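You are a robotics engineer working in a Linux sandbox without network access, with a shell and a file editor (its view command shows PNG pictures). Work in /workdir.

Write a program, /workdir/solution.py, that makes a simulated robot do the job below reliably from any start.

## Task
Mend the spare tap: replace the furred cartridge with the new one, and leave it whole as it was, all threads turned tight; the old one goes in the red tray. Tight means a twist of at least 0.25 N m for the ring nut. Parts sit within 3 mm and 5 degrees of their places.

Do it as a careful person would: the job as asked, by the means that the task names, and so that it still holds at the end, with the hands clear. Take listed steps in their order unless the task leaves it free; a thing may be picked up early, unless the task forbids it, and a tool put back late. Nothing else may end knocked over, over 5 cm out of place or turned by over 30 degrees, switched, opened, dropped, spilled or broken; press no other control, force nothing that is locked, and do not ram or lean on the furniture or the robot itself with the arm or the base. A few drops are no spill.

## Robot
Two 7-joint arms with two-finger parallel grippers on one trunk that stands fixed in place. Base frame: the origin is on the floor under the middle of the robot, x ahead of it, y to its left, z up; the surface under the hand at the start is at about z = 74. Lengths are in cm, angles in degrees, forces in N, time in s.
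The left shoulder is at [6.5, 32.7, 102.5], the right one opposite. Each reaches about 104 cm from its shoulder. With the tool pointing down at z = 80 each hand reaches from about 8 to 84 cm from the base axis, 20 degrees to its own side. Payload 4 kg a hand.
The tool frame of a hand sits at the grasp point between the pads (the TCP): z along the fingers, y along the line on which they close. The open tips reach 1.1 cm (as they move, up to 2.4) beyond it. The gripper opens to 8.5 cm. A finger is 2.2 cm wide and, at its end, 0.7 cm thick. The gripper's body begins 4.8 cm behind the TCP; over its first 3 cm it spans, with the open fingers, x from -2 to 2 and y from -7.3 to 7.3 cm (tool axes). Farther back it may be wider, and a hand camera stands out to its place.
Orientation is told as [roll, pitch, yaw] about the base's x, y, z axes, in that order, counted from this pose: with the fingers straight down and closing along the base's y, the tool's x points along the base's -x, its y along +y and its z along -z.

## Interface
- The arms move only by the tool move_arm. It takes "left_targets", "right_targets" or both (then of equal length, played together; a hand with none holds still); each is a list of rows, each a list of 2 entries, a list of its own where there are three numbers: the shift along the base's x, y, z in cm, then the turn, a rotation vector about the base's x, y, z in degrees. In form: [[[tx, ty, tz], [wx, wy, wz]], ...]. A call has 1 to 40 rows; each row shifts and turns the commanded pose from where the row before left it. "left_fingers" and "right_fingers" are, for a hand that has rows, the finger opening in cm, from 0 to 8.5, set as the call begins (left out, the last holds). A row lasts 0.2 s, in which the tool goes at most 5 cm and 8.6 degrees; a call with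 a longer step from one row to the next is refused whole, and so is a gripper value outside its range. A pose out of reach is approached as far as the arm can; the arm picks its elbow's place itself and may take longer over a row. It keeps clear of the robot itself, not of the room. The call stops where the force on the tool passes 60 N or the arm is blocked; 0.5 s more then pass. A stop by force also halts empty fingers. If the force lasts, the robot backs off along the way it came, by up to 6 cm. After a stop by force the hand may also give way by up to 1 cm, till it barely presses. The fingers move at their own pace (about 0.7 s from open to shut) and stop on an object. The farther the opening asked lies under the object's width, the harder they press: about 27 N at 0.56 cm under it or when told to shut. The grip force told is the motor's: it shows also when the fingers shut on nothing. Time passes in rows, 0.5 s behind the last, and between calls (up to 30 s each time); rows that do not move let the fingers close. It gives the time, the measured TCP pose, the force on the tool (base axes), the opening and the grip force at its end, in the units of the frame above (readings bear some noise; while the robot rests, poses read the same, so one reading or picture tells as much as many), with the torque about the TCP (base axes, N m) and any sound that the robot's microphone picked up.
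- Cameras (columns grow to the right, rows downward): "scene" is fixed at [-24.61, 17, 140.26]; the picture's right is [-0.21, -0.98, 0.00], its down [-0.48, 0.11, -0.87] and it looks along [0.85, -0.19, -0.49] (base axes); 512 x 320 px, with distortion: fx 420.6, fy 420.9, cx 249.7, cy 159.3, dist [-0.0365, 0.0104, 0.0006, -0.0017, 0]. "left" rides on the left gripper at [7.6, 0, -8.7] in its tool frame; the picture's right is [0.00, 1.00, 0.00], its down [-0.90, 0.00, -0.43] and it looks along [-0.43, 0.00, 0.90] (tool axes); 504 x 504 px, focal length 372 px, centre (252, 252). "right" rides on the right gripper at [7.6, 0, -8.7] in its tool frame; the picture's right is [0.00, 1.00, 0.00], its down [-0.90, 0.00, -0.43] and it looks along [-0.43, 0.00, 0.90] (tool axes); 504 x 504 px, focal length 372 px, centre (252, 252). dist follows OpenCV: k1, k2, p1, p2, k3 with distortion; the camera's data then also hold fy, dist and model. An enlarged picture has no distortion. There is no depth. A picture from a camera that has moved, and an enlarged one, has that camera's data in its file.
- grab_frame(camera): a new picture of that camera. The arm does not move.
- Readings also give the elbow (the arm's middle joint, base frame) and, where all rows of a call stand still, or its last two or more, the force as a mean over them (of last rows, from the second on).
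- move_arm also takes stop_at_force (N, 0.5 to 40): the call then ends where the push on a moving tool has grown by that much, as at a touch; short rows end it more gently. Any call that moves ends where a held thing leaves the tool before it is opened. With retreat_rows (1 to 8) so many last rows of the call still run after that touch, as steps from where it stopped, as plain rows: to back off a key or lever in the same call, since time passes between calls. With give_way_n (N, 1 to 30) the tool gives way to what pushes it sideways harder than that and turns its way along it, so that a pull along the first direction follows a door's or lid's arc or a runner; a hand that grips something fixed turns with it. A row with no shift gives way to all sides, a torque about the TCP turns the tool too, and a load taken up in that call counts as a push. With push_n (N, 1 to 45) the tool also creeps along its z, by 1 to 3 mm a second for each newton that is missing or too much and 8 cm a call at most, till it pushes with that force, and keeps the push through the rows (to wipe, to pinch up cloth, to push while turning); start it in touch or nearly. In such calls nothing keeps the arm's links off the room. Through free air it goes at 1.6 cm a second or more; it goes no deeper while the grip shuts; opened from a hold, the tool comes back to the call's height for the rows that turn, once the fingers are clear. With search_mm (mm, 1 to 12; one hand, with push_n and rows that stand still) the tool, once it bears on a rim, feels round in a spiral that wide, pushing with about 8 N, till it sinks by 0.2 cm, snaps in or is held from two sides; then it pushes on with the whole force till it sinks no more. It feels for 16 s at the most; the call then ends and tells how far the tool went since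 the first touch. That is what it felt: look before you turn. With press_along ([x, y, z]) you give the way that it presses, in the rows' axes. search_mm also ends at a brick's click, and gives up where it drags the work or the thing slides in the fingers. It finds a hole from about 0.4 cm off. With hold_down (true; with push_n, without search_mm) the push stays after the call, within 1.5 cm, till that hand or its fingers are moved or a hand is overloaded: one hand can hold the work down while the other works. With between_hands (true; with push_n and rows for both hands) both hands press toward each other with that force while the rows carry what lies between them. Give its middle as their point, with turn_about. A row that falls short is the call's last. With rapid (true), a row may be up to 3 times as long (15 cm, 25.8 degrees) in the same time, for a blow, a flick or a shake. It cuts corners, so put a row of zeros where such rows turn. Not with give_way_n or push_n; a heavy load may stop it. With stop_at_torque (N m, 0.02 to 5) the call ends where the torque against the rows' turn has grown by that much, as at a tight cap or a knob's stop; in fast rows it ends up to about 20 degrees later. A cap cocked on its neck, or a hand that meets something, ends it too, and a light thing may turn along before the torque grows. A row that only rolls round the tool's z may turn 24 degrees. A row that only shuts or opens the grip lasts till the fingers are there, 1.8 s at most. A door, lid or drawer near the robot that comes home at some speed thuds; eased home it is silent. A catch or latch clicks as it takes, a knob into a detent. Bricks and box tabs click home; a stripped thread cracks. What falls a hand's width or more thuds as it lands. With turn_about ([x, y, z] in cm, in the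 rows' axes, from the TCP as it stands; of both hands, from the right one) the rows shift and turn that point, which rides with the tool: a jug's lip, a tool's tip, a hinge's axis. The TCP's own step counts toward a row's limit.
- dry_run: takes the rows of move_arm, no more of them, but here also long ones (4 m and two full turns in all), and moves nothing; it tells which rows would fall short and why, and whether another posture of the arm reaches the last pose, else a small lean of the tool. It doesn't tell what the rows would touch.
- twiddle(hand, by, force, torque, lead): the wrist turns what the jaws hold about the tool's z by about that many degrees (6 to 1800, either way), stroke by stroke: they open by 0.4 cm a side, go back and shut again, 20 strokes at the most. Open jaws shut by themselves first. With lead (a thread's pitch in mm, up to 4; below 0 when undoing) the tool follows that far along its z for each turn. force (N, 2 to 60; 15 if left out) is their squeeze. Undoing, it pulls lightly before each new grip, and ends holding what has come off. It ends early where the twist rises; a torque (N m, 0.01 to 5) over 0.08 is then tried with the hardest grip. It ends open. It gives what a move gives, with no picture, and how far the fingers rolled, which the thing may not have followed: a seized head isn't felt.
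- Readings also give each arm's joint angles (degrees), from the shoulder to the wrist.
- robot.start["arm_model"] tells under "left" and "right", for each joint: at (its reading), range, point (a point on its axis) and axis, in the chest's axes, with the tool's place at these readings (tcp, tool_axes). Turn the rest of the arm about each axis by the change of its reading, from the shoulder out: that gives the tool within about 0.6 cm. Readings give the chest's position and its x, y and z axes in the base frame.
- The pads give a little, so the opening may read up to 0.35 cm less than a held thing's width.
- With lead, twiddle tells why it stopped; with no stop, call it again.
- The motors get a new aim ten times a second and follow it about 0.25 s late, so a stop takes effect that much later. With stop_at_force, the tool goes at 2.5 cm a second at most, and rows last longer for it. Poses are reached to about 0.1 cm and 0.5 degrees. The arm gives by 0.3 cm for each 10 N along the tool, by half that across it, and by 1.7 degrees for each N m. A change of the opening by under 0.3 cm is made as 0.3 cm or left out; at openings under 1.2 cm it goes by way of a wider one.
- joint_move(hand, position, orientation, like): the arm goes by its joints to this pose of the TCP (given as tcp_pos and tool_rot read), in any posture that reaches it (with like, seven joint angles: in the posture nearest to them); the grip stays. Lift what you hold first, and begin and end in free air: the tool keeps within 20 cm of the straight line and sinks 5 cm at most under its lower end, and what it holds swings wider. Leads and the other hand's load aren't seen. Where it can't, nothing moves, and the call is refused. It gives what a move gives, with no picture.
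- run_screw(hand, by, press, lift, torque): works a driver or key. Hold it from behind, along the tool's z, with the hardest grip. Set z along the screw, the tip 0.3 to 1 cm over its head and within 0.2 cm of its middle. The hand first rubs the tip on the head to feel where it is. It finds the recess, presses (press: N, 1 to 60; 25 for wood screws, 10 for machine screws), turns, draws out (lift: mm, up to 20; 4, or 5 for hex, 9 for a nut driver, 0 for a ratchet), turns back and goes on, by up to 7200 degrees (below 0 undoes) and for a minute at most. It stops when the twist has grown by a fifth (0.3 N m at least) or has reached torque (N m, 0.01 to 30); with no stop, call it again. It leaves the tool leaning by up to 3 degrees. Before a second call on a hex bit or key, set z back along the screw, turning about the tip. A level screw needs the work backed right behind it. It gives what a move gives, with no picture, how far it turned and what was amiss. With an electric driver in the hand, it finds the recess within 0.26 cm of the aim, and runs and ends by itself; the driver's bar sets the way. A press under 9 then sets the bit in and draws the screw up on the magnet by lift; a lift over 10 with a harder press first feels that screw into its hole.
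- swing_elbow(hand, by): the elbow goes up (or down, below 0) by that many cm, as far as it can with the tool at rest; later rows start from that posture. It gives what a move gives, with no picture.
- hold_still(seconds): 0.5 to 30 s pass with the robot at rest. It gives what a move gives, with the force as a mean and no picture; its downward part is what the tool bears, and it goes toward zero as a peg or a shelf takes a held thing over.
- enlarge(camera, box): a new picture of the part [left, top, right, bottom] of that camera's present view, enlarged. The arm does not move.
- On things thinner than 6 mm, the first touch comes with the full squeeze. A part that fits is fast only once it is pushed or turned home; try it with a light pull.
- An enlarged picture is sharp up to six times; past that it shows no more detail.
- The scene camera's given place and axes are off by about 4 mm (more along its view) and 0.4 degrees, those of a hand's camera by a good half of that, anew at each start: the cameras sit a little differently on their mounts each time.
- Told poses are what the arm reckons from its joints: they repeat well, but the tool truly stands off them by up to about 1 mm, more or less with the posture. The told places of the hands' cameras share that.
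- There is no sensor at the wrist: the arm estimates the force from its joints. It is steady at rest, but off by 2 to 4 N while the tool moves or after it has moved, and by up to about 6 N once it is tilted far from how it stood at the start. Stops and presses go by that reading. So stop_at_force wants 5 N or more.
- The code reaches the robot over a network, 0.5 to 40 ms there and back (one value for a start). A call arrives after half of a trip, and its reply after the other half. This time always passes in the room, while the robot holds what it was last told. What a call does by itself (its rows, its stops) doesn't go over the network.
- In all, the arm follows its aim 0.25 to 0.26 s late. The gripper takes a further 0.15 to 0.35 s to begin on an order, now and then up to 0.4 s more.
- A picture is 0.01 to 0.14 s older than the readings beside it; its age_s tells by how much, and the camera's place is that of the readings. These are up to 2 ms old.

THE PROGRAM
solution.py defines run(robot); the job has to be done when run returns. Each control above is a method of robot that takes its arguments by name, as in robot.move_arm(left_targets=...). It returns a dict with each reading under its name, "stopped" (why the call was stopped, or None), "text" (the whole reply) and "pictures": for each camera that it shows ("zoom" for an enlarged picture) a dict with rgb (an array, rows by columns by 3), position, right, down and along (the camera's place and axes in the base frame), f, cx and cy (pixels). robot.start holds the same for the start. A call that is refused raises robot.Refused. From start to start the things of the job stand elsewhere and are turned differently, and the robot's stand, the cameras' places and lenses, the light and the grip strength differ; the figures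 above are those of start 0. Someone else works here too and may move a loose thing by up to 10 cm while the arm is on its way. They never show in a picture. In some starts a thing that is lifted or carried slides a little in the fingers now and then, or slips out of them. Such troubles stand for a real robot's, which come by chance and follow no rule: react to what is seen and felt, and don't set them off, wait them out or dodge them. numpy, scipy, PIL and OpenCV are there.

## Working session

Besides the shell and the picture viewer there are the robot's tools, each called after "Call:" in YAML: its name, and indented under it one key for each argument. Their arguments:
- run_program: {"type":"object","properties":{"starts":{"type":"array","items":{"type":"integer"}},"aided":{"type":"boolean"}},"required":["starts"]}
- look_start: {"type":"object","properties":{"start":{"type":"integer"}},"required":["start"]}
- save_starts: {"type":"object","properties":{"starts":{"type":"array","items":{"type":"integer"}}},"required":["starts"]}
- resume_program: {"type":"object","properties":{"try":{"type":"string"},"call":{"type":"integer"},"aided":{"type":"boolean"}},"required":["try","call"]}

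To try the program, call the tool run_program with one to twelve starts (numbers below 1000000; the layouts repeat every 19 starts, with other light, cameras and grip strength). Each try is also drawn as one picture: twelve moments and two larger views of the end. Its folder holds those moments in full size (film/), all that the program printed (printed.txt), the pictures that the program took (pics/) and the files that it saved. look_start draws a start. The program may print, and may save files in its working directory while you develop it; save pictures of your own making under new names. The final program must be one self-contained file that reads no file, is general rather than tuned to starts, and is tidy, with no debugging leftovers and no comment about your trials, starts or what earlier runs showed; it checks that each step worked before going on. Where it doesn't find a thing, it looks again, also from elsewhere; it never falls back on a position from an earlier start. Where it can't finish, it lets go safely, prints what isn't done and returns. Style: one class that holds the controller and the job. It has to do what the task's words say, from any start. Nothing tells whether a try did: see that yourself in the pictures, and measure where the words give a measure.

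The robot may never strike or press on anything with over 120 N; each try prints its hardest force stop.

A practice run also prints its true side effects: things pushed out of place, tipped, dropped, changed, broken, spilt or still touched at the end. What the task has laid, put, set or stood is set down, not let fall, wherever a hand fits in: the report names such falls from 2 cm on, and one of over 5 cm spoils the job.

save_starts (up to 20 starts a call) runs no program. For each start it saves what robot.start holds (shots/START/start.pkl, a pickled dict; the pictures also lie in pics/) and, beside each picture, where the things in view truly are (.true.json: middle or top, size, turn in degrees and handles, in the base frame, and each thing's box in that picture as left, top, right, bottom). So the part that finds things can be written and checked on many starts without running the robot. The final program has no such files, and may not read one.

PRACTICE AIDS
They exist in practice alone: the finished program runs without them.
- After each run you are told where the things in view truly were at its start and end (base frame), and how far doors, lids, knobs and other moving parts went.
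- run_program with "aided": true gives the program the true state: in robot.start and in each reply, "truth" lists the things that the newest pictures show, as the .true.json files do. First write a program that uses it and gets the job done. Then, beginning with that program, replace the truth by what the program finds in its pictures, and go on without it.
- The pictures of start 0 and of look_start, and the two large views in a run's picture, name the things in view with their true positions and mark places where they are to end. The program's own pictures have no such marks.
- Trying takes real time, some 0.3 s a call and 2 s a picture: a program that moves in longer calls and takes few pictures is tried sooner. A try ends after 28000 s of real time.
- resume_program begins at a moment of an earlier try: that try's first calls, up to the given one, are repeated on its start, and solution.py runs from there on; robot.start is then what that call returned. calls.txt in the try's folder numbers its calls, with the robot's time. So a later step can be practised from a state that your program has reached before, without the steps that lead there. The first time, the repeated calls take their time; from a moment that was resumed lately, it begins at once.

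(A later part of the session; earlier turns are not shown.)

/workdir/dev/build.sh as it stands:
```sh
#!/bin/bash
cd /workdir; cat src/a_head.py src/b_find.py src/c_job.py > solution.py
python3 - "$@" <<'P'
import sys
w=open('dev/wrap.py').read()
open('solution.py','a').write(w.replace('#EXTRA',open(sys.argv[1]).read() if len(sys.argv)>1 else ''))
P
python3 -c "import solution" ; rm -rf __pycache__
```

```bash
cd /workdir && sed -n 1,430p src/c_job.py
```

```text
# ---------------------------------------------------------------- the hand

DOWN = frame(turn=180 * Y)
UPPER_ARM, FOREARM, WRIST_LENGTH = 42.1, 31.5, 31.0
WRIST_RANGE = 105
PLAIN_POSTURE = [28, 12, 0, 78, 0, 90, 0]
PITCH = 0.15
TRAY_FLOOR = 0.4
PRESSING_HEIGHT = 17.8
FIRM_TWIST = 0.35
FEELING_TURN = 24
TRIES = 24
STILL = [[0, 0, 0], [0, 0, 0]]
# width: between the pads; opening: to pass round it; tips: the fingers' ends over its underside;
# middle: where it is held when it has tumbled; entry: how far over its seat it first meets the tap
PARTS = {"lever": Record(width=4.2, opening=6.4, tips=0.25, middle=0.8, entry=1.8),
         "ring nut": Record(width=5.05, opening=7.0, tips=0.4, middle=1.6, entry=2.8),
         "old cartridge": Record(width=3.5, opening=5.8, tips=2.7, middle=2.3, entry=2.2),
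         "new cartridge": Record(width=3.5, opening=5.8, tips=2.7, middle=2.3, entry=2.2)}


def tool_pose(position, yaw, lean=0):
    """The tool pointing down, then leant so that its fingers point toward the camera's side."""
    return frame(position, yaw * Z) @ frame(turn=lean * Y) @ DOWN


def tool_yaw(tools):
    turn = tools @ DOWN
    return np.degrees(np.arctan2(turn[..., 1, 0] - turn[..., 0, 1], turn[..., 0, 0] + turn[..., 1, 1]))


def tool_lean(tools):
    return 180 - tilt(tools)


def tool_swing(tool):
    """The rotation vector that is left of a tool's turn once its yaw is taken out."""
    return turn_between(tool_pose((0, 0, 0), tool_yaw(tool)), tool)


def camera_pose(picture):
    pose = frame(picture["position"])
    pose[:3, :3] = Rotation.from_matrix(np.array([picture[axis] for axis in ("right", "down", "along")]).T).as_matrix()
    return pose


def grasps(name, tumbled):
    """Tool poses in a part's frame that hold it across its diameter, clear of the lever's handle."""
    part, lever = PARTS[name], name == "lever"
    if tumbled:
        ways = product((82, 90, 98, 262, 270, 278), range(70, 291, 10)) if lever else product([0], range(0, 360, 5))
        return np.array([tool_pose((part.middle - 0.015 * lever * max(abs(lean - 180) - 90, 0)) * Z, yaw, lean)
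                         @ frame(-1.8 * Z) for yaw, lean in ways])
    leans = np.arange(-32, 33, 8)
    heights = part.tips + 0.9 * np.cos(np.radians(leans)) + 1.1 * np.abs(np.sin(np.radians(leans)))
    return np.array([tool_pose(height * Z, yaw, lean) @ frame(-1.4 * Z)
                     for yaw in ((0, 180) if lever else [0]) for lean, height in zip(leans, heights)])


def stances(name):
    """The ways to leave a part on the table: upright, so that it tips upright, on its side or upside down."""
    tipping = {"lever": 28 * X, "ring nut": 25 * Y}.get(name, 15 * Y)
    return RESTS[name] + [resting(name, side * tipping) for side in (-1, 1)]


def footprint(name, pose):
    """Points just over the table that mark the room a part takes in this pose."""
    points = np.vstack([ring(PARTS[name].width / 2, 1.5, 12)] + [[(x, 0, 3.0) for x in (4, 6, 8)]] * (name == "lever"))
    return carried(pose, points) * (1, 1, 0) + (TABLE + 0.5) * Z


def hand_points(gap):
    """Points on the parts of the hand that can touch something, in the tool's frame."""
    body = [(x, y, -4.8) for x in (-2, 2) for y in np.linspace(-7.3, 7.3, 7)]
    camera = [(x, y, -8.0) for x in (6, 10.4) for y in (-4.5, -1.5, 1.5, 4.5)]
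    return np.vstack([*finger_pieces(gap)[:4], body, camera, *[ring(4.8, -back, 12) for back in range(10, 32, 3)]])


def backed_off(tools, level):
    """These tool poses drawn back from a part: along the fingers, or level so as to pass under the lever's handle."""
    level = np.asarray(level)[..., None]
    back = -tools[..., :3, 2] * np.where(level, (1, 1, 0.1), 1)
    poses = tools.copy()
    poses[..., :3, 3] += np.where(level, 5.0, 3.0) * back / np.linalg.norm(back, axis=-1, keepdims=True)
    return poses


def clearances(heights, poses, points):
    """For each pose: how far the points that it carries stay from all on the plan that reaches up to them."""
    levels = TABLE + np.arange(0.0, 28.0, 0.5)
    maps = np.array([(depth_in(heights <= level) - depth_in(heights > level)) / 4 for level in levels])
    found = []
    for some in np.array_split(poses, len(poses) // 2000 + 1):
        placed = points @ np.swapaxes(some[:, :3, :3], 1, 2) + some[:, None, :3, 3]
        level = np.clip((placed[..., 2] - TABLE - 0.4) // 0.5, 0, len(levels) - 1).astype(int)
        column, row = np.moveaxis(np.clip(project(PLAN, placed).round(), 0, np.array(PLAN.size[::-1]) - 1).astype(int), -1, 0)
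        found.append(np.where(placed[..., 2] > TABLE + 0.1, np.minimum(maps[level, row, column], 20), -5).min(1))
    return np.concatenate(found)


def require(condition, trouble):
    """Ends the present attempt at a step unless the condition holds."""
    if not condition:
        raise InterruptedError(trouble)


class TapMender:
    """Drives one arm through the job; the other is kept out of the way."""

    def __init__(self, robot):
        self.robot = robot
        self.reading = robot.start
        self.hand = "right"
        self.aims = {hand: self.tool(hand) for hand in SIDE}
        self.told_mounts = {hand: inverse(self.tool(hand)) @ camera_pose(robot.start["pictures"][hand]) for hand in SIDE}
        self.mounts = dict(self.told_mounts)
        self.ground = np.zeros(PLAN.size, bool)
        self.once_bare = np.zeros(PLAN.size, bool)
        self.unfit = np.zeros(PLAN.size, bool)
        self.sightings = []
        self.tap = None
        self.places = {}
        self.held = None
        self.grip = None
        self.setbacks = []
        self.wary = False
        self.placed = set()

    # ------------------------------------------------------------ moving

    def call(self, control, **arguments):
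        self.reading = {**self.reading, **getattr(self.robot, control)(**arguments)}
        if self.reading["stopped"] or "out of reach" in self.reading["text"] or "push_n" in arguments:
            self.aims[self.hand] = self.tool()
            return False
        return True

    def told(self, quantity):
        return self.reading[f"{self.hand}_{quantity}"]

    def tool(self, hand=None):
        """The measured pose of a hand's tool."""
        hand = hand or self.hand
        pose = frame(self.reading[f"{hand}_tcp_pos"])
        pose[:3, :3] = Rotation.from_euler("xyz", self.reading[f"{hand}_tool_rot"], degrees=True).as_matrix()
        return pose @ DOWN

    @property
    def aim(self):
        return self.aims[self.hand]

    def shoulder(self, hand=None):
        return np.array([6.5, 32.7 * SIDE[hand or self.hand], 102.5])

    def twist(self, tools):
        """How far these tool poses are turned from the middle of the wrist's range."""
        out = tools[..., :3, 3] - self.shoulder()
        return wrapped(tool_yaw(tools) - np.degrees(np.arctan2(out[..., 1], out[..., 0])) - 180)

    def roll_to(self, goal):
        """The change of yaw that leads to the goal within the wrist's range."""
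        sweep = bearing(goal[:3, 3] - self.shoulder()) - bearing(self.aim[:3, 3] - self.shoulder())
        wound = -SIDE[self.hand] * self.told("joint angles")[6]
        return wrapped(sweep) + self.twist(goal) - wound - wrapped(self.twist(self.aim) - wound)

    def move(self, goal, step=3.0, roll=None, roll_step=8.0, fingers=None, **guard):
        """Moves the tool straight to a pose. Returns whether it got there without a stop."""
        start, roll = self.aim, self.roll_to(goal) if roll is None else roll
        way, swing = goal[:3, 3] - start[:3, 3], tool_swing(goal) - tool_swing(start)
        count = int(max(1, np.ceil(np.linalg.norm(way) / step), np.ceil((abs(roll) + np.linalg.norm(swing)) / roll_step)))
        path = [frame(start[:3, 3] + part * way, tool_swing(start) + part * swing)
                @ tool_pose((0, 0, 0), tool_yaw(start) + part * roll) for part in np.linspace(0, 1, count + 1)]
        rows = [[(b - a)[:3, 3].tolist(), turn_between(a, b).tolist()] for a, b in zip(path, path[1:])]
        if fingers is not None:
            guard[f"{self.hand}_fingers"] = fingers
        leaning = max(tool_lean(start), tool_lean(goal)) > 20 and np.linalg.norm(swing) + abs(roll) > 12
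        batch = 2 if leaning else 40
        for first in range(0, count, batch):
            arrived = self.call("move_arm", **{f"{self.hand}_targets": rows[first:first + batch]}, **guard)
            if arrived:
                self.aims[self.hand] = path[min(first + batch, count)]
            self.check_hold()
            if not self.reading["stopped"] and (leaning or not arrived):
                self.raise_elbow()
            if not arrived:
                return False
        return True

    def raise_elbow(self):
        """Swings the elbow back up if it has sunk to one side, toward the room or the other arm."""
        out = carried(self.aim, -WRIST_LENGTH * Z) - self.shoulder()
        elbow = self.told("elbow") - self.shoulder()
        if abs(np.cross(heading(bearing(out)), elbow)[2]) > 12 or elbow[1] * SIDE[self.hand] > 11:
            self.call("swing_elbow", hand=self.hand, by=10)

    def untangle(self):
        """Goes to a plain posture high over the table if the arm is bent over backward or a joint is at its end.

        Returns whether that was needed.
        """
        angles = np.array(self.told("joint angles"))
        if abs(angles[0]) < 95 and angles[5] > 0 and np.abs(angles).max() < 172:
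            return False
        home = tool_pose((40, 15 * SIDE[self.hand], TABLE + 38), tool_yaw(self.aim))
        self.travel(home)
        if self.aim[2, 3] > TABLE + 26:
            with suppress(self.robot.Refused):
                self.call("joint_move", hand=self.hand, position=home[:3, 3].tolist(),
                          orientation=[0, 0, wrapped(tool_yaw(home) - self.twist(home))], like=PLAIN_POSTURE)
                self.aims[self.hand] = self.tool()
        return True

    def rise(self, height, **options):
        return self.move(shifted(self.aim, height * Z), roll=0, **options)

    def set_fingers(self, opening):
        self.call("move_arm", **{f"{self.hand}_targets": [STILL] * 3, f"{self.hand}_fingers": opening})

    def cruise(self):
        """The height at which the tool and what it holds pass over all that stands on the table."""
        lever_on = self.tap is None or self.on_tap("lever")
        return TABLE + (20.5 if lever_on else 19.0)

    def travel(self, goal, fingers=None):
        """Goes up, across and down to a pose in free air. Returns whether it got there."""
        here, there, way = self.aim[2, 3], goal[2, 3], apart(self.aim[:3, 3], goal[:3, 3])
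        far = way > 1.5 or np.linalg.norm(turn_between(self.aim, goal)) > 12
        height = max(there, self.cruise() if far else here, min(here, TABLE + 30) if way > 12 else 0)
        climb = min(height, self.cruise()) - here
        if climb > 0.5 and not self.rise(climb) and not self.reading["stopped"]:
            self.move(tool_pose((*self.aim[:2, 3], here + climb), tool_yaw(self.aim)))
        if far and self.aim[2, 3] < self.cruise() - 3:
            return False
        over = shifted(goal, (height - there) * Z)
        if far and max(tool_lean(self.aim), tool_lean(goal)) > 35:
            for pose in (self.aim, over):
                self.move(tool_pose(pose[:3, 3], tool_yaw(pose)))
        if not self.move(over, fingers=fingers) and self.reading["stopped"]:
            return False
        return np.allclose(self.aim, goal, atol=0.01) or self.move(goal, step=0.5, stop_at_force=15)

    def reach(self, goal, fingers=None):
        """Travels to a pose that the job needs. One that proves out of reach is avoided from then on."""
        if not self.travel(goal, fingers):
            self.setbacks.append((goal, 12))
            self.untangle()
            raise InterruptedError("the way is blocked")

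    def visit(self, viewpoint):
        """Travels to a viewpoint, with the fingers open if they are empty."""
        fingers = None if self.held else 8.5
        self.travel(viewpoint, fingers)
        if self.untangle():
            self.travel(viewpoint, fingers)

    def settle_on(self, goal):
        """Trims the aim until the measured pose is the goal."""
        for _ in range(2):
            error = (goal - self.tool())[:3, 3]
            if np.linalg.norm(error) < 0.04:
                break
            self.move(frame(self.aim[:3, 3] + error, turn_between(self.tool(), goal)) @ shifted(self.aim, -self.aim[:3, 3]))

    def clear_arm(self):
        """Takes the present arm up and to its own side."""
        rest = tool_pose((28, 32 * SIDE[self.hand], TABLE + 38), 90 * SIDE[self.hand])
        self.rise(max(0.0, self.cruise() - self.aim[2, 3]))
        self.move(tool_pose(self.aim[:3, 3] + (rest - self.aim)[:3, 3] * (0.3, 0.0, 0.7), tool_yaw(self.aim)))
        self.move(rest)

    # ------------------------------------------------------------ choosing poses

    def strain(self, tools):
        """How awkward these tool poses, and the heights over them, are for the arm with its elbow up."""
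        wrist = tools[..., :3, 3] - WRIST_LENGTH * tools[..., :3, 2] - self.shoulder()
        wrist = np.array([wrist, wrist + np.maximum(self.cruise() - tools[..., 2, 3:], 0) * Z])
        reach, level = np.linalg.norm(wrist, axis=-1), np.hypot(wrist[..., 0], wrist[..., 1])
        slope = np.arctan2(wrist[..., 2], level) - np.arccos(
            np.clip((FOREARM ** 2 + reach ** 2 - UPPER_ARM ** 2) / (2 * FOREARM * reach), -1, 1))
        outward, upward = (tools[..., :2, 2] * wrist[..., :2]).sum(-1) / level, tools[..., 2, 2]
        bend = np.degrees(np.arccos(np.clip(outward * np.cos(slope) + upward * np.sin(slope), -1, 1)))
        droop = np.degrees(slope + np.pi / 2 - np.arctan2(outward, -upward))
        across = np.linalg.norm(wrist + self.shoulder() * (0, 2, 0), axis=-1)
        lean, twist = tool_lean(tools), np.abs(self.twist(tools))
        excesses = [5 * (reach - (UPPER_ARM + FOREARM - 2.1)), 28 - reach, bend - 108, 22 - droop, (38 - across) / 2,
                    (lean > 35) * (wrist[..., 1] * SIDE[self.hand] + 6)]
        return (np.maximum(excesses, 0).sum(0).max(0) + lean / 12 + np.maximum(lean - 42, 0) ** 2 / 40
                + (lean > 35) * np.maximum(55 - twist, 0) / 12 + np.maximum(twist - 90, 0) ** 2 / 600)

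    def height_maps(self, without):
        """The heights on the plan of the known things, and those to allow for all else that is not bare table."""
        known, prints = np.zeros(PLAN.size), np.zeros(PLAN.size, bool)
        for name, pose in self.things():
            for piece in convex_pieces(SHAPES[name]) if SHAPES[name].bars else [outline(name)]:
                points = carried(pose, piece)
                area = covered(PLAN, [points])
                prints |= area
                if name != without:
                    known = np.maximum(known, area * points[:, 2].max())
        unknown = self.unfit | ~(self.ground | grown(prints, 4))
        breadth = cv2.blur(unknown.astype(np.float32), (80, 80)) * np.maximum.accumulate(self.ground, axis=1)
        on_table = grown(covered(PLAN, [GRID[self.once_bare]]), 4)
        return known, unknown * (TABLE + np.maximum(54 * (breadth - 0.5), np.where(on_table, 5, 1)))

    def burden(self, name, tools, on_tap):
        """The cost of these tool poses with the open hand round a part: strain, turning, setbacks and crowding."""
        cost = self.strain(tools) + np.abs(wrapped(tool_yaw(tools) - tool_yaw(self.aim))) / 400
        for setback, weight in self.setbacks:
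            near = np.linalg.norm((tools - setback)[..., :2, 3], axis=-1) < 8
            cost += weight * near * np.exp(-2 * ((tools - setback)[..., :3, :3] ** 2).sum((-1, -2)))
        easy = cost < 20
        cost[~easy] += 50
        if easy.any() and not on_tap:
            points = hand_points(PARTS[name].opening)
            known, unknown = (clearances(heights, tools[easy], points) for heights in self.height_maps(name))
            cost[easy] += np.interp(known, (-2, 0, 0.5, 1, 2.5), (70, 25, 8, 2, 0))
            cost[easy] += np.interp(unknown, (-2, 0, 0.5, 2), (25, 10, 4, 0))
        return cost

    def choose_grasp(self, name, goals):
        """The tool pose that takes a part best from where it is to one of the goals."""
        holds = grasps(name, tilt(self.places[name]) > 50)
        spins = np.array([self.places[name] @ frame(turn=yaw * Z) for yaw in ([0] if name == "lever" else range(0, 360, 10))])
        tools = spins[:, None] @ holds
        cost = self.burden(name, tools, self.on_tap(name))
        cost += (self.burden(name, goals.poses[:, None] @ holds, goals.on_tap) + goals.costs[:, None]).min(0)
        spin, hold = np.unravel_index(cost.argmin(), cost.shape)
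        self.places[name] = spins[spin]
        return tools[spin, hold]

    def held_sideways(self, goals):
        """For each goal: whether the held part is left standing there by fingers that come from its side."""
        return (tilt(goals) < 50) & (tool_lean(inverse(self.grip)) > 50)

    def choose_goal(self, goals):
        """The goal that is best reached with the held part."""
        tools = goals.poses @ inverse(self.grip)
        ends = np.array([tools, backed_off(tools, self.held_sideways(goals.poses))])
        best = np.argmin(self.burden(self.held, ends, goals.on_tap).max(0) + goals.costs)
        require(self.strain(tools[best]) < 16 or not goals.on_tap, "the grasp does not suit the goal")
        return goals.poses[best]

    def viewpoint(self, point, height, yaws=range(0, 360, 15)):
        """An easy tool pose at this height whose axis passes through the point."""
        tools = np.array([tool_pose(point, yaw, lean) @ frame((point[2] - height) / np.cos(np.radians(lean)) * Z)
                          for yaw in tool_yaw(self.aim) + np.array(yaws) for lean in range(0, 33, 8)])
        return tools[np.argmin(self.burden(None, tools, True))]

    def parking_goals(self, name):
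        """Free places on the table near the tap, well away from its edge; for a tumbled part, in any stance."""
        spots = np.array([frame(self.tap[:3, 3] * (1, 1, 0) + radius * heading(angle), yaw * Z)
                          for radius in np.arange(9, 26, 2) for angle in range(0, 360, 10) for yaw in range(0, 360, 30)])
        plain_costs = (0.12 * np.linalg.norm((spots[:, :3, 3] - self.tap[:3, 3])[:, :2], axis=1)
                       + 0.5 * np.maximum(np.linalg.norm((spots[:, :3, 3] - self.shoulder())[:, :2], axis=1) - 63, 0))
        easy = tool_lean(inverse(self.grip)) < 25 if self.held else tilt(self.places[name]) < 10
        maps, poses, costs = self.height_maps(name), [], []
        for stance in [UPRIGHT] if easy else stances(name):
            known, unknown = (clearances(heights, spots, footprint(name, stance)) for heights in maps)
            cost = plain_costs + 0.4 * np.maximum(4.0 - known, 0) ** 2 + np.interp(unknown, (0, 3, 5, 8), (30, 7, 1.5, 0))
            best = np.argsort(cost)[:400 if easy else 1000]
            poses.append(spots[best] @ stance)
            costs.append(cost[best])
        poses, costs = np.vstack(poses), np.concatenate(costs)
        return Record(poses=poses, costs=costs if easy else self.righting_costs(name, poses, costs), on_tap=False)

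    def righting_costs(self, name, poses, costs):
        """Adds to the costs of these poses that of the cheapest chain of regrasps from there to an upright pose."""
        burdens, upright = self.burden(name, poses[:, None] @ grasps(name, True)[::3], False), tilt(poses) < 50
        totals = np.where(upright, costs + tilt(poses) / 7, np.inf)
        for _ in range(3):
            onward = (burdens + totals[:, None]).min(0)
            totals = np.where(upright, totals, costs + 8 + (burdens + onward).min(1))
        return totals

    def tray_goals(self, name):
        poses = np.array([self.places["tray"] @ frame(TRAY_FLOOR * Z, yaw * Z) for yaw in range(0, 360, 15)])
        return Record(poses=poses, costs=np.zeros(len(poses)), on_tap=False)

    def tap_goals(self, name):
        yaws = [0] if name == "lever" else range(0, 360, 15)
        poses = np.array([self.tap @ frame(SEAT[name] * Z, yaw * Z) for yaw in yaws])
        return Record(poses=poses, costs=np.zeros(len(poses)), on_tap=True)

    # ------------------------------------------------------------ looking

    def things(self, without=()):
        """All that is known to be there, with its pose."""
        found = list(self.places.items()) + ([] if self.tap is None else assembled(self.tap, ["base", "body"]))
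        if self.held:
            found.append((self.held, self.tool() @ self.grip))
        return [(name, pose) for name, pose in found if name not in without]

    def on_tap(self, name):
        if name not in self.places:
            return False
        middle = carried(self.places[name], 2 * Z)
        return apart(middle, self.tap[:3, 3]) < 3 and middle[2] > TABLE + 7

    def make_view(self, picture, hand):
        """A picture with its camera, colour masks and edges. Notes where it shows bare table."""
        rgb = np.ascontiguousarray(picture["rgb"])
        centre = np.array([picture["cx"], picture["cy"]]) - 0.5
        if np.any(picture.get("dist")):
            lens = np.array([[picture["f"], 0, centre[0]], [0, picture["f"], centre[1]], [0, 0, 1]])
            rgb = cv2.undistort(rgb, lens, np.array(picture["dist"], float))
        view = Record(camera=self.tool(hand) @ self.mounts[hand], focal=picture["f"], centre=centre,
                      size=rgb.shape[:2], tensor=edge_tensor(rgb))
        view.masks = colour_masks(rgb, view.tensor)
        fingers = [carried(self.tool(hand), piece) for piece in finger_pieces(self.reading[f"{hand}_finger_gap"])]
        view.clear = (~grown(covered(view, fingers), 5)).astype(np.float32)
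        free = (view.clear > 0) & ~grown(silhouette(view, self.things()), 7)
        rays = GRID + TABLE * Z - view.camera[:3, 3]
        steep = np.hypot(rays[..., 0], rays[..., 1]) < -rays[..., 2]
        seen = (rectified(view, free, TABLE) > 0.99) & (rays @ view.camera[:3, 2] > 1) & (steep | self.ground)
        bare = cv2.medianBlur(view.masks["table"].astype(np.uint8), 7)
        self.ground[seen] = rectified(view, bare, TABLE)[seen] > 0.5
        self.once_bare |= self.ground
        view.extent = depth_in(depth_in(~self.once_bare) < 30) > 25
        view.once_bare = sampled(depth_in(self.once_bare), project(PLAN, back_project(view, TABLE))) > 2
        view.backdrop = backdrop(view, free)
        for grey in ("steel", "furred"):
            view.masks[grey] &= ~view.backdrop
        return view

    def look(self):
        self.call("grab_frame", camera=self.hand)
        return self.make_view(self.reading["pictures"][self.hand], self.hand)
```

```bash
cd /workdir && sed -n 431,870p src/c_job.py
```

```text
    def survey_poses(self):
        """High viewpoints that together cover the table before the robot."""
        side = SIDE[self.hand]
        return [tool_pose((x, y * side, TABLE + 34), yaw * side)
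                for x, y, yaw in ((42, -2, 45), (48, -8, 90), (56, 8, 180), (44, 18, 250), (36, 8, 180), (58, 18, 90))]

    def survey(self):
        """Finds the tap, the tray and the new cartridge, and picks the arm that reaches them best."""
        best = {}

        def take_in(views):
            for view in views:
                self.tap = find_tap(view) if self.tap is None else self.tap
            others = [] if self.tap is None else assembled(self.tap, WHOLE_TAP)
            for view, name in product(views, ("tray", "new cartridge")):
                for found in table_matches(view, name, others):
                    rating = found.score + found.sight
                    if min(found.support, found.colour, found.sight) > 0.4 and rating > best.get(name, 0):
                        best[name], self.places[name] = rating, found.pose
            return self.tap is not None and len(best) == 2

        complete = take_in([self.make_view(self.robot.start["pictures"][hand], hand) for hand in SIDE])
        if not complete:
            self.hand = "left"
            self.clear_arm()
            self.hand = "right"
            for pose in self.survey_poses():
                self.visit(pose)
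                if take_in([self.look()]):
                    break
            else:
                raise RuntimeError("the tap, the tray or the new cartridge was not found")
        points = [self.tap[:3, 3]] + [pose[:3, 3] for pose in self.places.values()]
        worker, idle = sorted(SIDE, key=lambda hand: max(apart(point, self.shoulder(hand)) for point in points))
        self.hand = idle
        self.clear_arm()
        self.hand = worker
        self.places.update(assembled(self.tap, ["old cartridge", "ring nut", "lever"]))

    def sight_tap(self):
        """Fits the whole tap in a new picture, to refine its place and the camera's mounting."""
        view, others = self.look(), self.things(without=WHOLE_TAP)
        tap, _ = fit_edges(view, assembled(self.tap, WHOLE_TAP), [X, Y], [4 * Z], others)
        tap, support = fit_edges(view, assembled(tap, WHOLE_TAP), [0.3 * X, 0.3 * Y, 1.1 * view.camera[:3, 2]],
                                 [1.5 * Z], others, rounds=5)
        if support > 0.35:
            point = carried(inverse(view.camera), carried(tap, 11 * Z))
            self.sightings.append((self.tool() @ self.told_mounts[self.hand], point, bearing(tap[:, 0])))
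            self.solve_sightings()

    def solve_sightings(self):
        """Least squares for the error in the camera's mounting (six figures) and the tap's axis (two)."""
        rows = [np.diag([4, 4, 2, 230, 230, 230, 0, 0])]
        values = [np.zeros(8)]
        for camera, point, _ in self.sightings:
            axes, ray = camera[:3, :3], camera[:3, :3] @ point / np.linalg.norm(point)
            weight = 50 * np.eye(3) - 38 * np.outer(ray, ray)
            rows.append(weight @ np.hstack([axes, axes @ np.cross(np.eye(3), point).T, -np.eye(3)[:, :2]]))
            values.append(weight @ ((TABLE + 11) * Z - carried(camera, point)))
        solution = np.linalg.lstsq(np.vstack(rows), np.concatenate(values), rcond=None)[0]
        self.mounts[self.hand] = self.told_mounts[self.hand] @ frame(solution[:3], np.degrees(solution[3:6]))
        self.tap = frame((*solution[6:], TABLE), bearing(sum(heading(yaw) for _, _, yaw in self.sightings)) * Z)
        self.places.update(assembled(self.tap, ["old cartridge", "ring nut", "lever"]))

    def measure_tap(self):
        """Looks at the tap from three sides, which also shows how the camera sits on the hand."""
        middle = bearing(self.tap[:3, 3] - self.shoulder()) + 180
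        for turn in (-110, 0, 110, 55, -55):
            self.visit(tool_pose(self.tap[:3, 3] + 21 * Z, middle + turn * SIDE[self.hand]))
            self.sight_tap()
            if len(self.sightings) == 3:
                return
        raise RuntimeError("the tap could not be measured")

    def recognise(self, name):
        """Looks for a thing in a new picture, first where it is expected. Returns whether it was seen."""
        view, others = self.look(), self.things(without=(name, "tray"))
        searches = [lambda: [match(view, name, self.places[name], others)], lambda: table_matches(view, name, others)]
        if name in PARTS:
            searches.insert(0 if self.on_tap(name) else 2, lambda: tap_matches(view, name, self.tap, others))
        matches = []
        for search in searches:
            matches += search()
            if any(map(is_plain, matches)) and not self.wary:
                break
        found = best_match(view, name, matches, others)
        self.note("find", name, found)
        if found:
            self.places[name] = found.pose
        return found is not None

    def follow(self, name):
        """Checks in a new picture that a loose part is still in its place. Returns the small change that is seen."""
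        before = self.places[name]
        found = match(self.look(), name, before, self.things(without=(name, "tray")))
        near = apart(found.pose[:3, 3], before[:3, 3]) < 0.5
        self.note("find", name, found)
        require(found.score > (1.35 if near else 1.9), "it is no longer where it was seen")
        self.places[name] = found.pose
        require(apart(found.pose[:3, 3], before[:3, 3]) < 1.3, "it has moved")
        return found.pose @ inverse(before)

    def middle(self, name):
        return carried(self.places[name], 1.5 * Z)

    def locate(self, name):
        """Looks for a thing where it last was, then all around, until it is seen from close above."""
        last = self.middle(name)
        wider = [self.viewpoint(point, height, range(turn - 20, turn + 21, 20))
                 for point, height in ((last, TABLE + 32), (self.tap[:3, 3] + 9 * Z, TABLE + 23)) for turn in (0, 120, 240)]
        searches = [self.viewpoint(last, self.cruise()), *wider, *self.survey_poses()]
        for _ in range(20):
            if not searches:
                break
            self.visit(searches.pop(0))
            if self.recognise(name):
                offset = carried(inverse(self.tool()), self.middle(name))
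                if np.hypot(*offset[:2]) < 3.5 and self.aim[2, 3] < self.cruise() + 1:
                    return
                searches.insert(0, self.viewpoint(self.middle(name), self.cruise()))
        raise RuntimeError(f"the {name} was not found")

    def measure_grip(self):
        """Finds how the held part sits between the fingers."""
        view, tool, name = self.look(), self.tool(), self.held
        view.clear = 1 - covered(view, [carried(tool, PALM)]).astype(np.float32)
        pose = tool @ self.grip
        across, along = np.cross(tool[:3, 1], pose[:3, 2]), pose[:3, 2]
        turns = [along] * (name == "lever")
        pose, support = fit_edges(view, [(name, pose)], [0.7 * across, 0.9 * along], [14 * t for t in turns])
        if support < 0.5:
            swung, swung_support = fit_edges(view, [(name, pose)], [0.5 * across, 0.5 * along],
                                             [14 * tool[:3, 1]] + [6 * t for t in turns], rounds=5)
            pose = swung if swung_support > support + 0.06 else pose
        pose, support = fit_edges(view, [(name, pose)], [0.12 * across, 0.12 * along, 0.12 * tool[:3, 1]], [2 * t for t in turns])
        self.note("grip", name, pose, support)
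        if support > 0.35:
            self.grip = inverse(tool) @ pose

    # ------------------------------------------------------------ handling

    def grips(self, name):
        return abs(self.told("finger_gap") - PARTS[name].width) < 0.45

    def check_hold(self):
        """Ends the attempt if the held part is gone; it will be looked for under the hand."""
        name = self.held
        if name and ("left the tool" in (self.reading["stopped"] or "") or not self.grips(name)):
            self.let_go()
            pose = self.places[name]
            self.places[name] = frame((*pose[:2, 3], TABLE + SEAT[name] * self.on_tap(name)), bearing(pose[:, 0]) * Z)
            raise InterruptedError("it slipped out of the fingers")

    def close_on(self, name):
        self.set_fingers(0)
        if not self.grips(name):
            self.set_fingers(PARTS[name].opening)
            raise InterruptedError("the fingers did not close on it")
        self.held, self.grip = name, inverse(self.tool()) @ self.places.pop(name)
        self.grip[1, 3] = 0
        self.placed.discard(name)

    def let_go(self, narrowly=False):
        """Opens the fingers; opened narrowly, they keep a tipping part from rolling away."""
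        name, self.held = self.held, None
        self.places[name] = self.tool() @ self.grip
        self.set_fingers(PARTS[name].width + 0.8 if narrowly else PARTS[name].opening)

    def take(self, name, goals):
        """Takes a part and lifts it free, checking on the way down that it is still there."""
        on_tap, grasp = self.on_tap(name), self.choose_grasp(name, goals)
        self.setbacks.append((grasp, 3))
        hover = max(carried(self.places[name], outline(name))[:, 2].max() + 2.2 - grasp[2, 3], 1.5)
        self.reach(shifted(grasp, hover * Z), fingers=PARTS[name].opening)
        for _ in range(1 if on_tap else 2):
            grasp = grasp if on_tap else self.follow(name) @ grasp
            require(self.move(grasp, step=0.5, stop_at_force=12), "the fingers met something")
        if on_tap:
            self.settle_on(grasp)
        self.close_on(name)
        self.setbacks.pop()
        if on_tap and name == "ring nut":
            self.unscrew()
        self.rise(1.5, step=0.1 if on_tap else 0.3)

    def hold_over(self, goal, height):
        """Brings the held part over a goal and lines it up with it."""
        self.reach(shifted(goal, height * Z) @ inverse(self.grip))
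        self.measure_grip()
        target = shifted(goal, height * Z) @ inverse(self.grip)
        require(self.move(target), "the way is blocked")
        self.settle_on(target)

    def height_over(self, goal):
        return (self.tool() @ self.grip)[2, 3] - goal[2, 3]

    def lower(self, goal, slack):
        """Lowers the held part, slowly from this height over the goal on. Returns whether it came to bear on something."""
        gap = self.height_over(goal)
        if gap > slack + 0.1 and not self.rise(slack - gap, step=0.5, stop_at_force=8):
            return True
        return not self.rise(-min(gap, slack) - 0.9, step=0.08, stop_at_force=6)

    def set_down(self, goal):
        """Stands the held part at the goal and draws the hand back."""
        self.hold_over(goal, 3.0)
        borne = self.lower(goal, 0.5)
        self.note("setdown", self.height_over(goal))
        if not borne or self.height_over(goal) > 0.6:
            self.unfit |= grown(silhouette(PLAN, [(self.held, goal)]), 4)
            raise InterruptedError("it found no proper footing")
        name, sideways = self.held, self.held_sideways(goal)
        self.let_go(narrowly=sideways)
        self.places[name] = goal
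        self.move(backed_off(self.aim, sideways), step=0.5, stop_at_force=9)

    def pass_over(self, goal):
        """Carries the held part to a place high over the goal, from where the camera sees it."""
        tool = goal @ inverse(self.grip)
        self.reach(shifted(tool, (self.cruise() - tool[2, 3]) * Z))

    def park(self):
        """Stands the held part on a place of the table that is seen to be free."""
        for _ in range(3):
            goal = self.choose_goal(self.parking_goals(self.held))
            self.pass_over(goal)
            self.look()
            if share(self.ground, grown(silhouette(PLAN, [(self.held, goal)]), 4)) > 0.93:
                break
        self.set_down(goal)

    def lay_in_tray(self):
        """Stands the held cartridge in the middle of the tray."""
        for _ in range(4):
            tray, goal = self.places["tray"], self.choose_goal(self.tray_goals(self.held))
            self.pass_over(goal)
            if not self.recognise("tray"):
                self.locate("tray")
            elif apart(self.places["tray"][:3, 3], tray[:3, 3]) < 2:
                return self.set_down(self.choose_goal(self.tray_goals(self.held)))
        raise InterruptedError("the tray does not stay in its place")

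    def insert(self, rest):
        """Lowers the held part onto the tap until it rests this far over its seat, feeling for the way in if need be."""
        name = self.held
        goal, entry = self.choose_goal(self.tap_goals(name)), PARTS[name].entry
        resting_pose = shifted(goal, rest * Z)
        for attempt in range(4):
            self.hold_over(goal, entry + (3.2 if name == "ring nut" else 0.9))
            self.lower(resting_pose, entry + 0.3 - rest)
            self.note("insert", name, self.height_over(resting_pose))
            if attempt and self.height_over(resting_pose) > 0.4:
                self.call("move_arm", **{f"{self.hand}_targets": [STILL] * 3}, push_n=9, search_mm=5, press_along=[0, 0, -1])
                self.check_hold()
                self.note("search", name, self.height_over(resting_pose))
            if self.height_over(resting_pose) < 0.4:
                return
        raise InterruptedError("it does not go onto the tap")

    # ------------------------------------------------------------ the thread

    def stroke(self, angle, **options):
        """Turns the tool about the tap's axis, following the thread. Returns how far it turned."""
        start, axis = self.twist(self.aim), self.tap[:3, 3]
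        climb = PITCH * angle / 360 if self.held else 0.0
        self.move(frame(axis + climb * Z, angle * Z) @ frame(-axis) @ self.aim, roll=angle, **options)
        self.note("stroke", angle, self.twist(self.aim) - start)
        return abs(self.twist(self.aim) - start)

    def room_to_turn(self, way):
        """How far the wrist can still turn anticlockwise (way 1) or clockwise (way -1), with that sign."""
        return way * WRIST_RANGE - self.twist(self.aim)

    def regrip_nut(self, way):
        """Turns the open hand back and takes the nut for a stroke this way."""
        nut = frame((*self.tap[:2, 3], max(self.places["ring nut"][2, 3], TABLE + SEAT["ring nut"])))
        point = carried(nut, (PARTS["ring nut"].tips + 2.3) * Z)
        self.move(tool_pose(point, tool_yaw(self.aim)))
        self.stroke(self.room_to_turn(-way), roll_step=20)
        self.raise_elbow()
        self.settle_on(tool_pose(point, tool_yaw(self.aim)))
        self.places["ring nut"] = nut
        self.close_on("ring nut")

    def comes_off(self):
        """Tries the held nut with a light pull."""
        start = self.tool()[2, 3]
        self.rise(0.4, step=0.1)
        free = self.tool()[2, 3] - start > 0.15
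        self.note("pull", self.tool()[2, 3] - start)
        if not free:
            self.rise(-0.4)
        return free

    def unscrew(self):
        """Turns the held nut until it lifts off."""
        for _ in range(12):
            if self.comes_off():
                return
            self.let_go()
            self.regrip_nut(1)
            self.stroke(self.room_to_turn(1), roll_step=15)
        raise RuntimeError("the ring nut does not come off")

    def resistance(self):
        """Turns the held nut on in short steps and lets it go. Returns the greatest twist that it bore at rest."""
        loaded = []
        for _ in range(3):
            self.stroke(-FEELING_TURN / 3, roll_step=1.5)
            loaded.append(self.told("moment")[2])
        self.let_go()
        self.note("prove", max(loaded) - self.told("moment")[2], *[x - self.told("moment")[2] for x in loaded])
        return max(loaded) - self.told("moment")[2]

    def screw_tight(self):
        """Runs the nut down its thread until it has resisted firmly in two grips running."""
        turned, firm = 0, 0
        for _ in range(18):
            self.regrip_nut(-1)
            if not firm:
                turned += self.stroke(self.room_to_turn(-1) + FEELING_TURN, roll_step=6, stop_at_torque=0.4)
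            firm = firm + 1 if self.resistance() > FIRM_TWIST else 0
            if firm == 2:
                require(turned > 600, "it jammed before the end of its thread")
                return
        raise InterruptedError("it did not come tight")

    # ------------------------------------------------------------ the job

    def fit_cartridge(self):
        self.insert(rest=0.0)
        self.let_go()

    def fit_nut(self):
        self.insert(rest=0.45)
        self.let_go()
        self.screw_tight()

    def fit_lever(self):
        """Puts the lever on the stem and presses it home with the shut fingers."""
        self.insert(rest=0.2)
        self.let_go()
        require(self.move(tool_pose(self.tap[:3, 3] + PRESSING_HEIGHT * Z, tool_yaw(self.aim)), step=1.0), "the way is blocked")
        self.set_fingers(0)
        self.rise(-3.8, step=0.1, stop_at_force=28)
        snapped = "snap" in self.reading["text"]
        self.rise(3.0)
        require(snapped, "it did not snap on")

    def set_aside(self, name):
        known, _ = self.height_maps(name)
        room = clearances(known, np.eye(4)[None], footprint(name, self.places[name]))[0]
        return not self.on_tap(name) and (name in self.placed or room > 2)

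    def in_tray(self, name):
        if name not in self.placed:
            return False
        if not self.recognise("tray"):
            self.locate("tray")
        middle = carried(inverse(self.places["tray"]) @ self.places[name], 2.5 * Z)
        return abs(middle[0]) < 3.8 and abs(middle[1]) < 3.0 and middle[2] < 3.7

    def seated(self, name):
        seat = inverse(self.tap @ frame(SEAT[name] * Z)) @ self.places[name]
        aligned = tilt(seat) < 5 and (name != "lever" or abs(bearing(seat[:, 0])) < 3.5)
        return name in self.placed and aligned and apart(seat[:3, 3], (0, 0)) < 0.3 and abs(seat[2, 3]) < 0.5

    def bring(self, name, goals, put, arrived):
        """Takes a part and puts it somewhere, as often as it takes until it is seen to have arrived."""
        self.wary, self.setbacks = False, []
        for attempt in range(TRIES):
            try:
                if self.held:
                    self.park()
                self.locate(name)
                if arrived(name):
                    return
                self.wary = attempt > 0
                if tilt(self.places[name]) > 10:
                    self.take(name, self.parking_goals(name))
                    self.park()
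                else:
                    self.take(name, goals(name))
                    put()
                    self.placed.add(name)
            except (InterruptedError, self.robot.Refused) as trouble:
                print(f"The {name}: {trouble}; trying again.")
                self.wary = True
        raise RuntimeError(f"the {name} could not be brought to its place")

    def set_down_here(self):
        """Lowers the held part, with the tool pointing down, until it bears on what is under it, and lets go."""
        self.travel(tool_pose((*self.aim[:2, 3], self.cruise()), tool_yaw(self.aim)))
        self.rise(TABLE - self.aim[2, 3], step=0.3, stop_at_force=8)
        self.let_go()

    def withdraw(self):
        """Sets down what is still held and takes the arm away."""
        for release in (self.park, self.set_down_here):
            with suppress(InterruptedError, self.robot.Refused):
                if self.held:
                    release()
        with suppress(InterruptedError, self.robot.Refused):
            self.clear_arm()

    def mend(self):
        """Does the job's steps in their order, and tells which are left if one cannot be done."""
        into_tray = (self.bring, "old cartridge", self.tray_goals, self.lay_in_tray, self.in_tray)
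        steps = [("find the things", self.survey),
                 ("measure the tap", self.measure_tap),
                 ("take the lever off", self.bring, "lever", self.parking_goals, self.park, self.set_aside),
                 ("take the ring nut off", self.bring, "ring nut", self.parking_goals, self.park, self.set_aside),
                 ("put the old cartridge in the tray", *into_tray),
                 ("put the new cartridge in", self.bring, "new cartridge", self.tap_goals, self.fit_cartridge, self.seated),
                 ("screw the ring nut tight", self.bring, "ring nut", self.tap_goals, self.fit_nut, self.seated),
                 ("push the lever on", self.bring, "lever", self.tap_goals, self.fit_lever, self.seated),
                 ("see that the old cartridge is still in the tray", *into_tray)]
        try:
            while steps:
                _, action, *arguments = steps[0]
                action(*arguments)
                steps.pop(0)
            print("The tap is mended.")
        except (RuntimeError, InterruptedError, self.robot.Refused) as problem:
            print(f"Stopped: {problem}. Not done: {', '.join(step[0] for step in steps)}.")
        self.withdraw()


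def run(robot):
    TapMender(robot).mend()
```

```bash
cd /workdir && (K=0 timeout 250 python3 tmp/t10.py src "ring nut" 6 v > tmp/o1.txt 2>&1 &  K=0 timeout 250 python3 tmp/t10.py src "old cartridge" 6 v > tmp/o2.txt 2>&1; wait); tail -25 tmp/o1.txt | cut -c1-220; tail -25 tmp/o2.txt | cut -c1-220; bash dev/build.sh; cat dev/ev.sh
```

```text
033_start40 l [59.7  2.4] tilt 90: [-28 s2 k0.8 u2.4 tw30] [45 s4 k4.9 u2.0 tw105] ->25
035_start60 l [54.7 -8.6] tilt 90: [48 s6 k1.0 u-0.5 tw-117] [-20 s2 k4.5 u4.7 tw25] ->25
035_start56 r [ 47.4 -10. ] tilt 90: [-28 s2 k0.5 u1.8 tw36] [45 s4 k1.2 u5.5 tw78] ->25
steps [0 3] lean [45.  47.7 48.4] strain [4.3 5.9 6.3] known [0.5 0.6 0.8] unk [-0.5 -0.1  1.8] t 15.33537228902181
033_start40 l [59.7  2.4] tilt 90: [-18 s1 k1.0 u3.0 tw33] [60 s13 k2.7 u0.5 tw-78] ->15
035_start60 l [54.7 -8.6] tilt 90: [41 s4 k1.0 u-0.5 tw-113] [-35 s3 k3.2 u2.1 tw87] ->15
035_start56 r [ 47.4 -10. ] tilt 90: [-22 s2 k0.9 u1.3 tw34] [65 s19 k1.2 u0.7 tw76] ->15
steps [0 3] lean [60. 64. 65.] strain [13.1 17.5 18.6] known [0.9 0.9 1. ] unk [-0.5 -0.3  0.5] t 12.157825390497843
#!/bin/bash
grep -E '#|>>|The |DROP|Stopped' runs/$1/log.txt | grep -vE '# (stroke|pull|prove|tap)|torque grew|lower/rise' | sed -E 's/ F \[[^]]*\] Mz [-0-9.]*//; s/left hand out of reach.*/OOR/; s/right hand out of reach.*/OOR/; s/the force on the tool changed.*/FORCE/; s/; trying again//; s/ +/ /g' | cut -c1-170
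```

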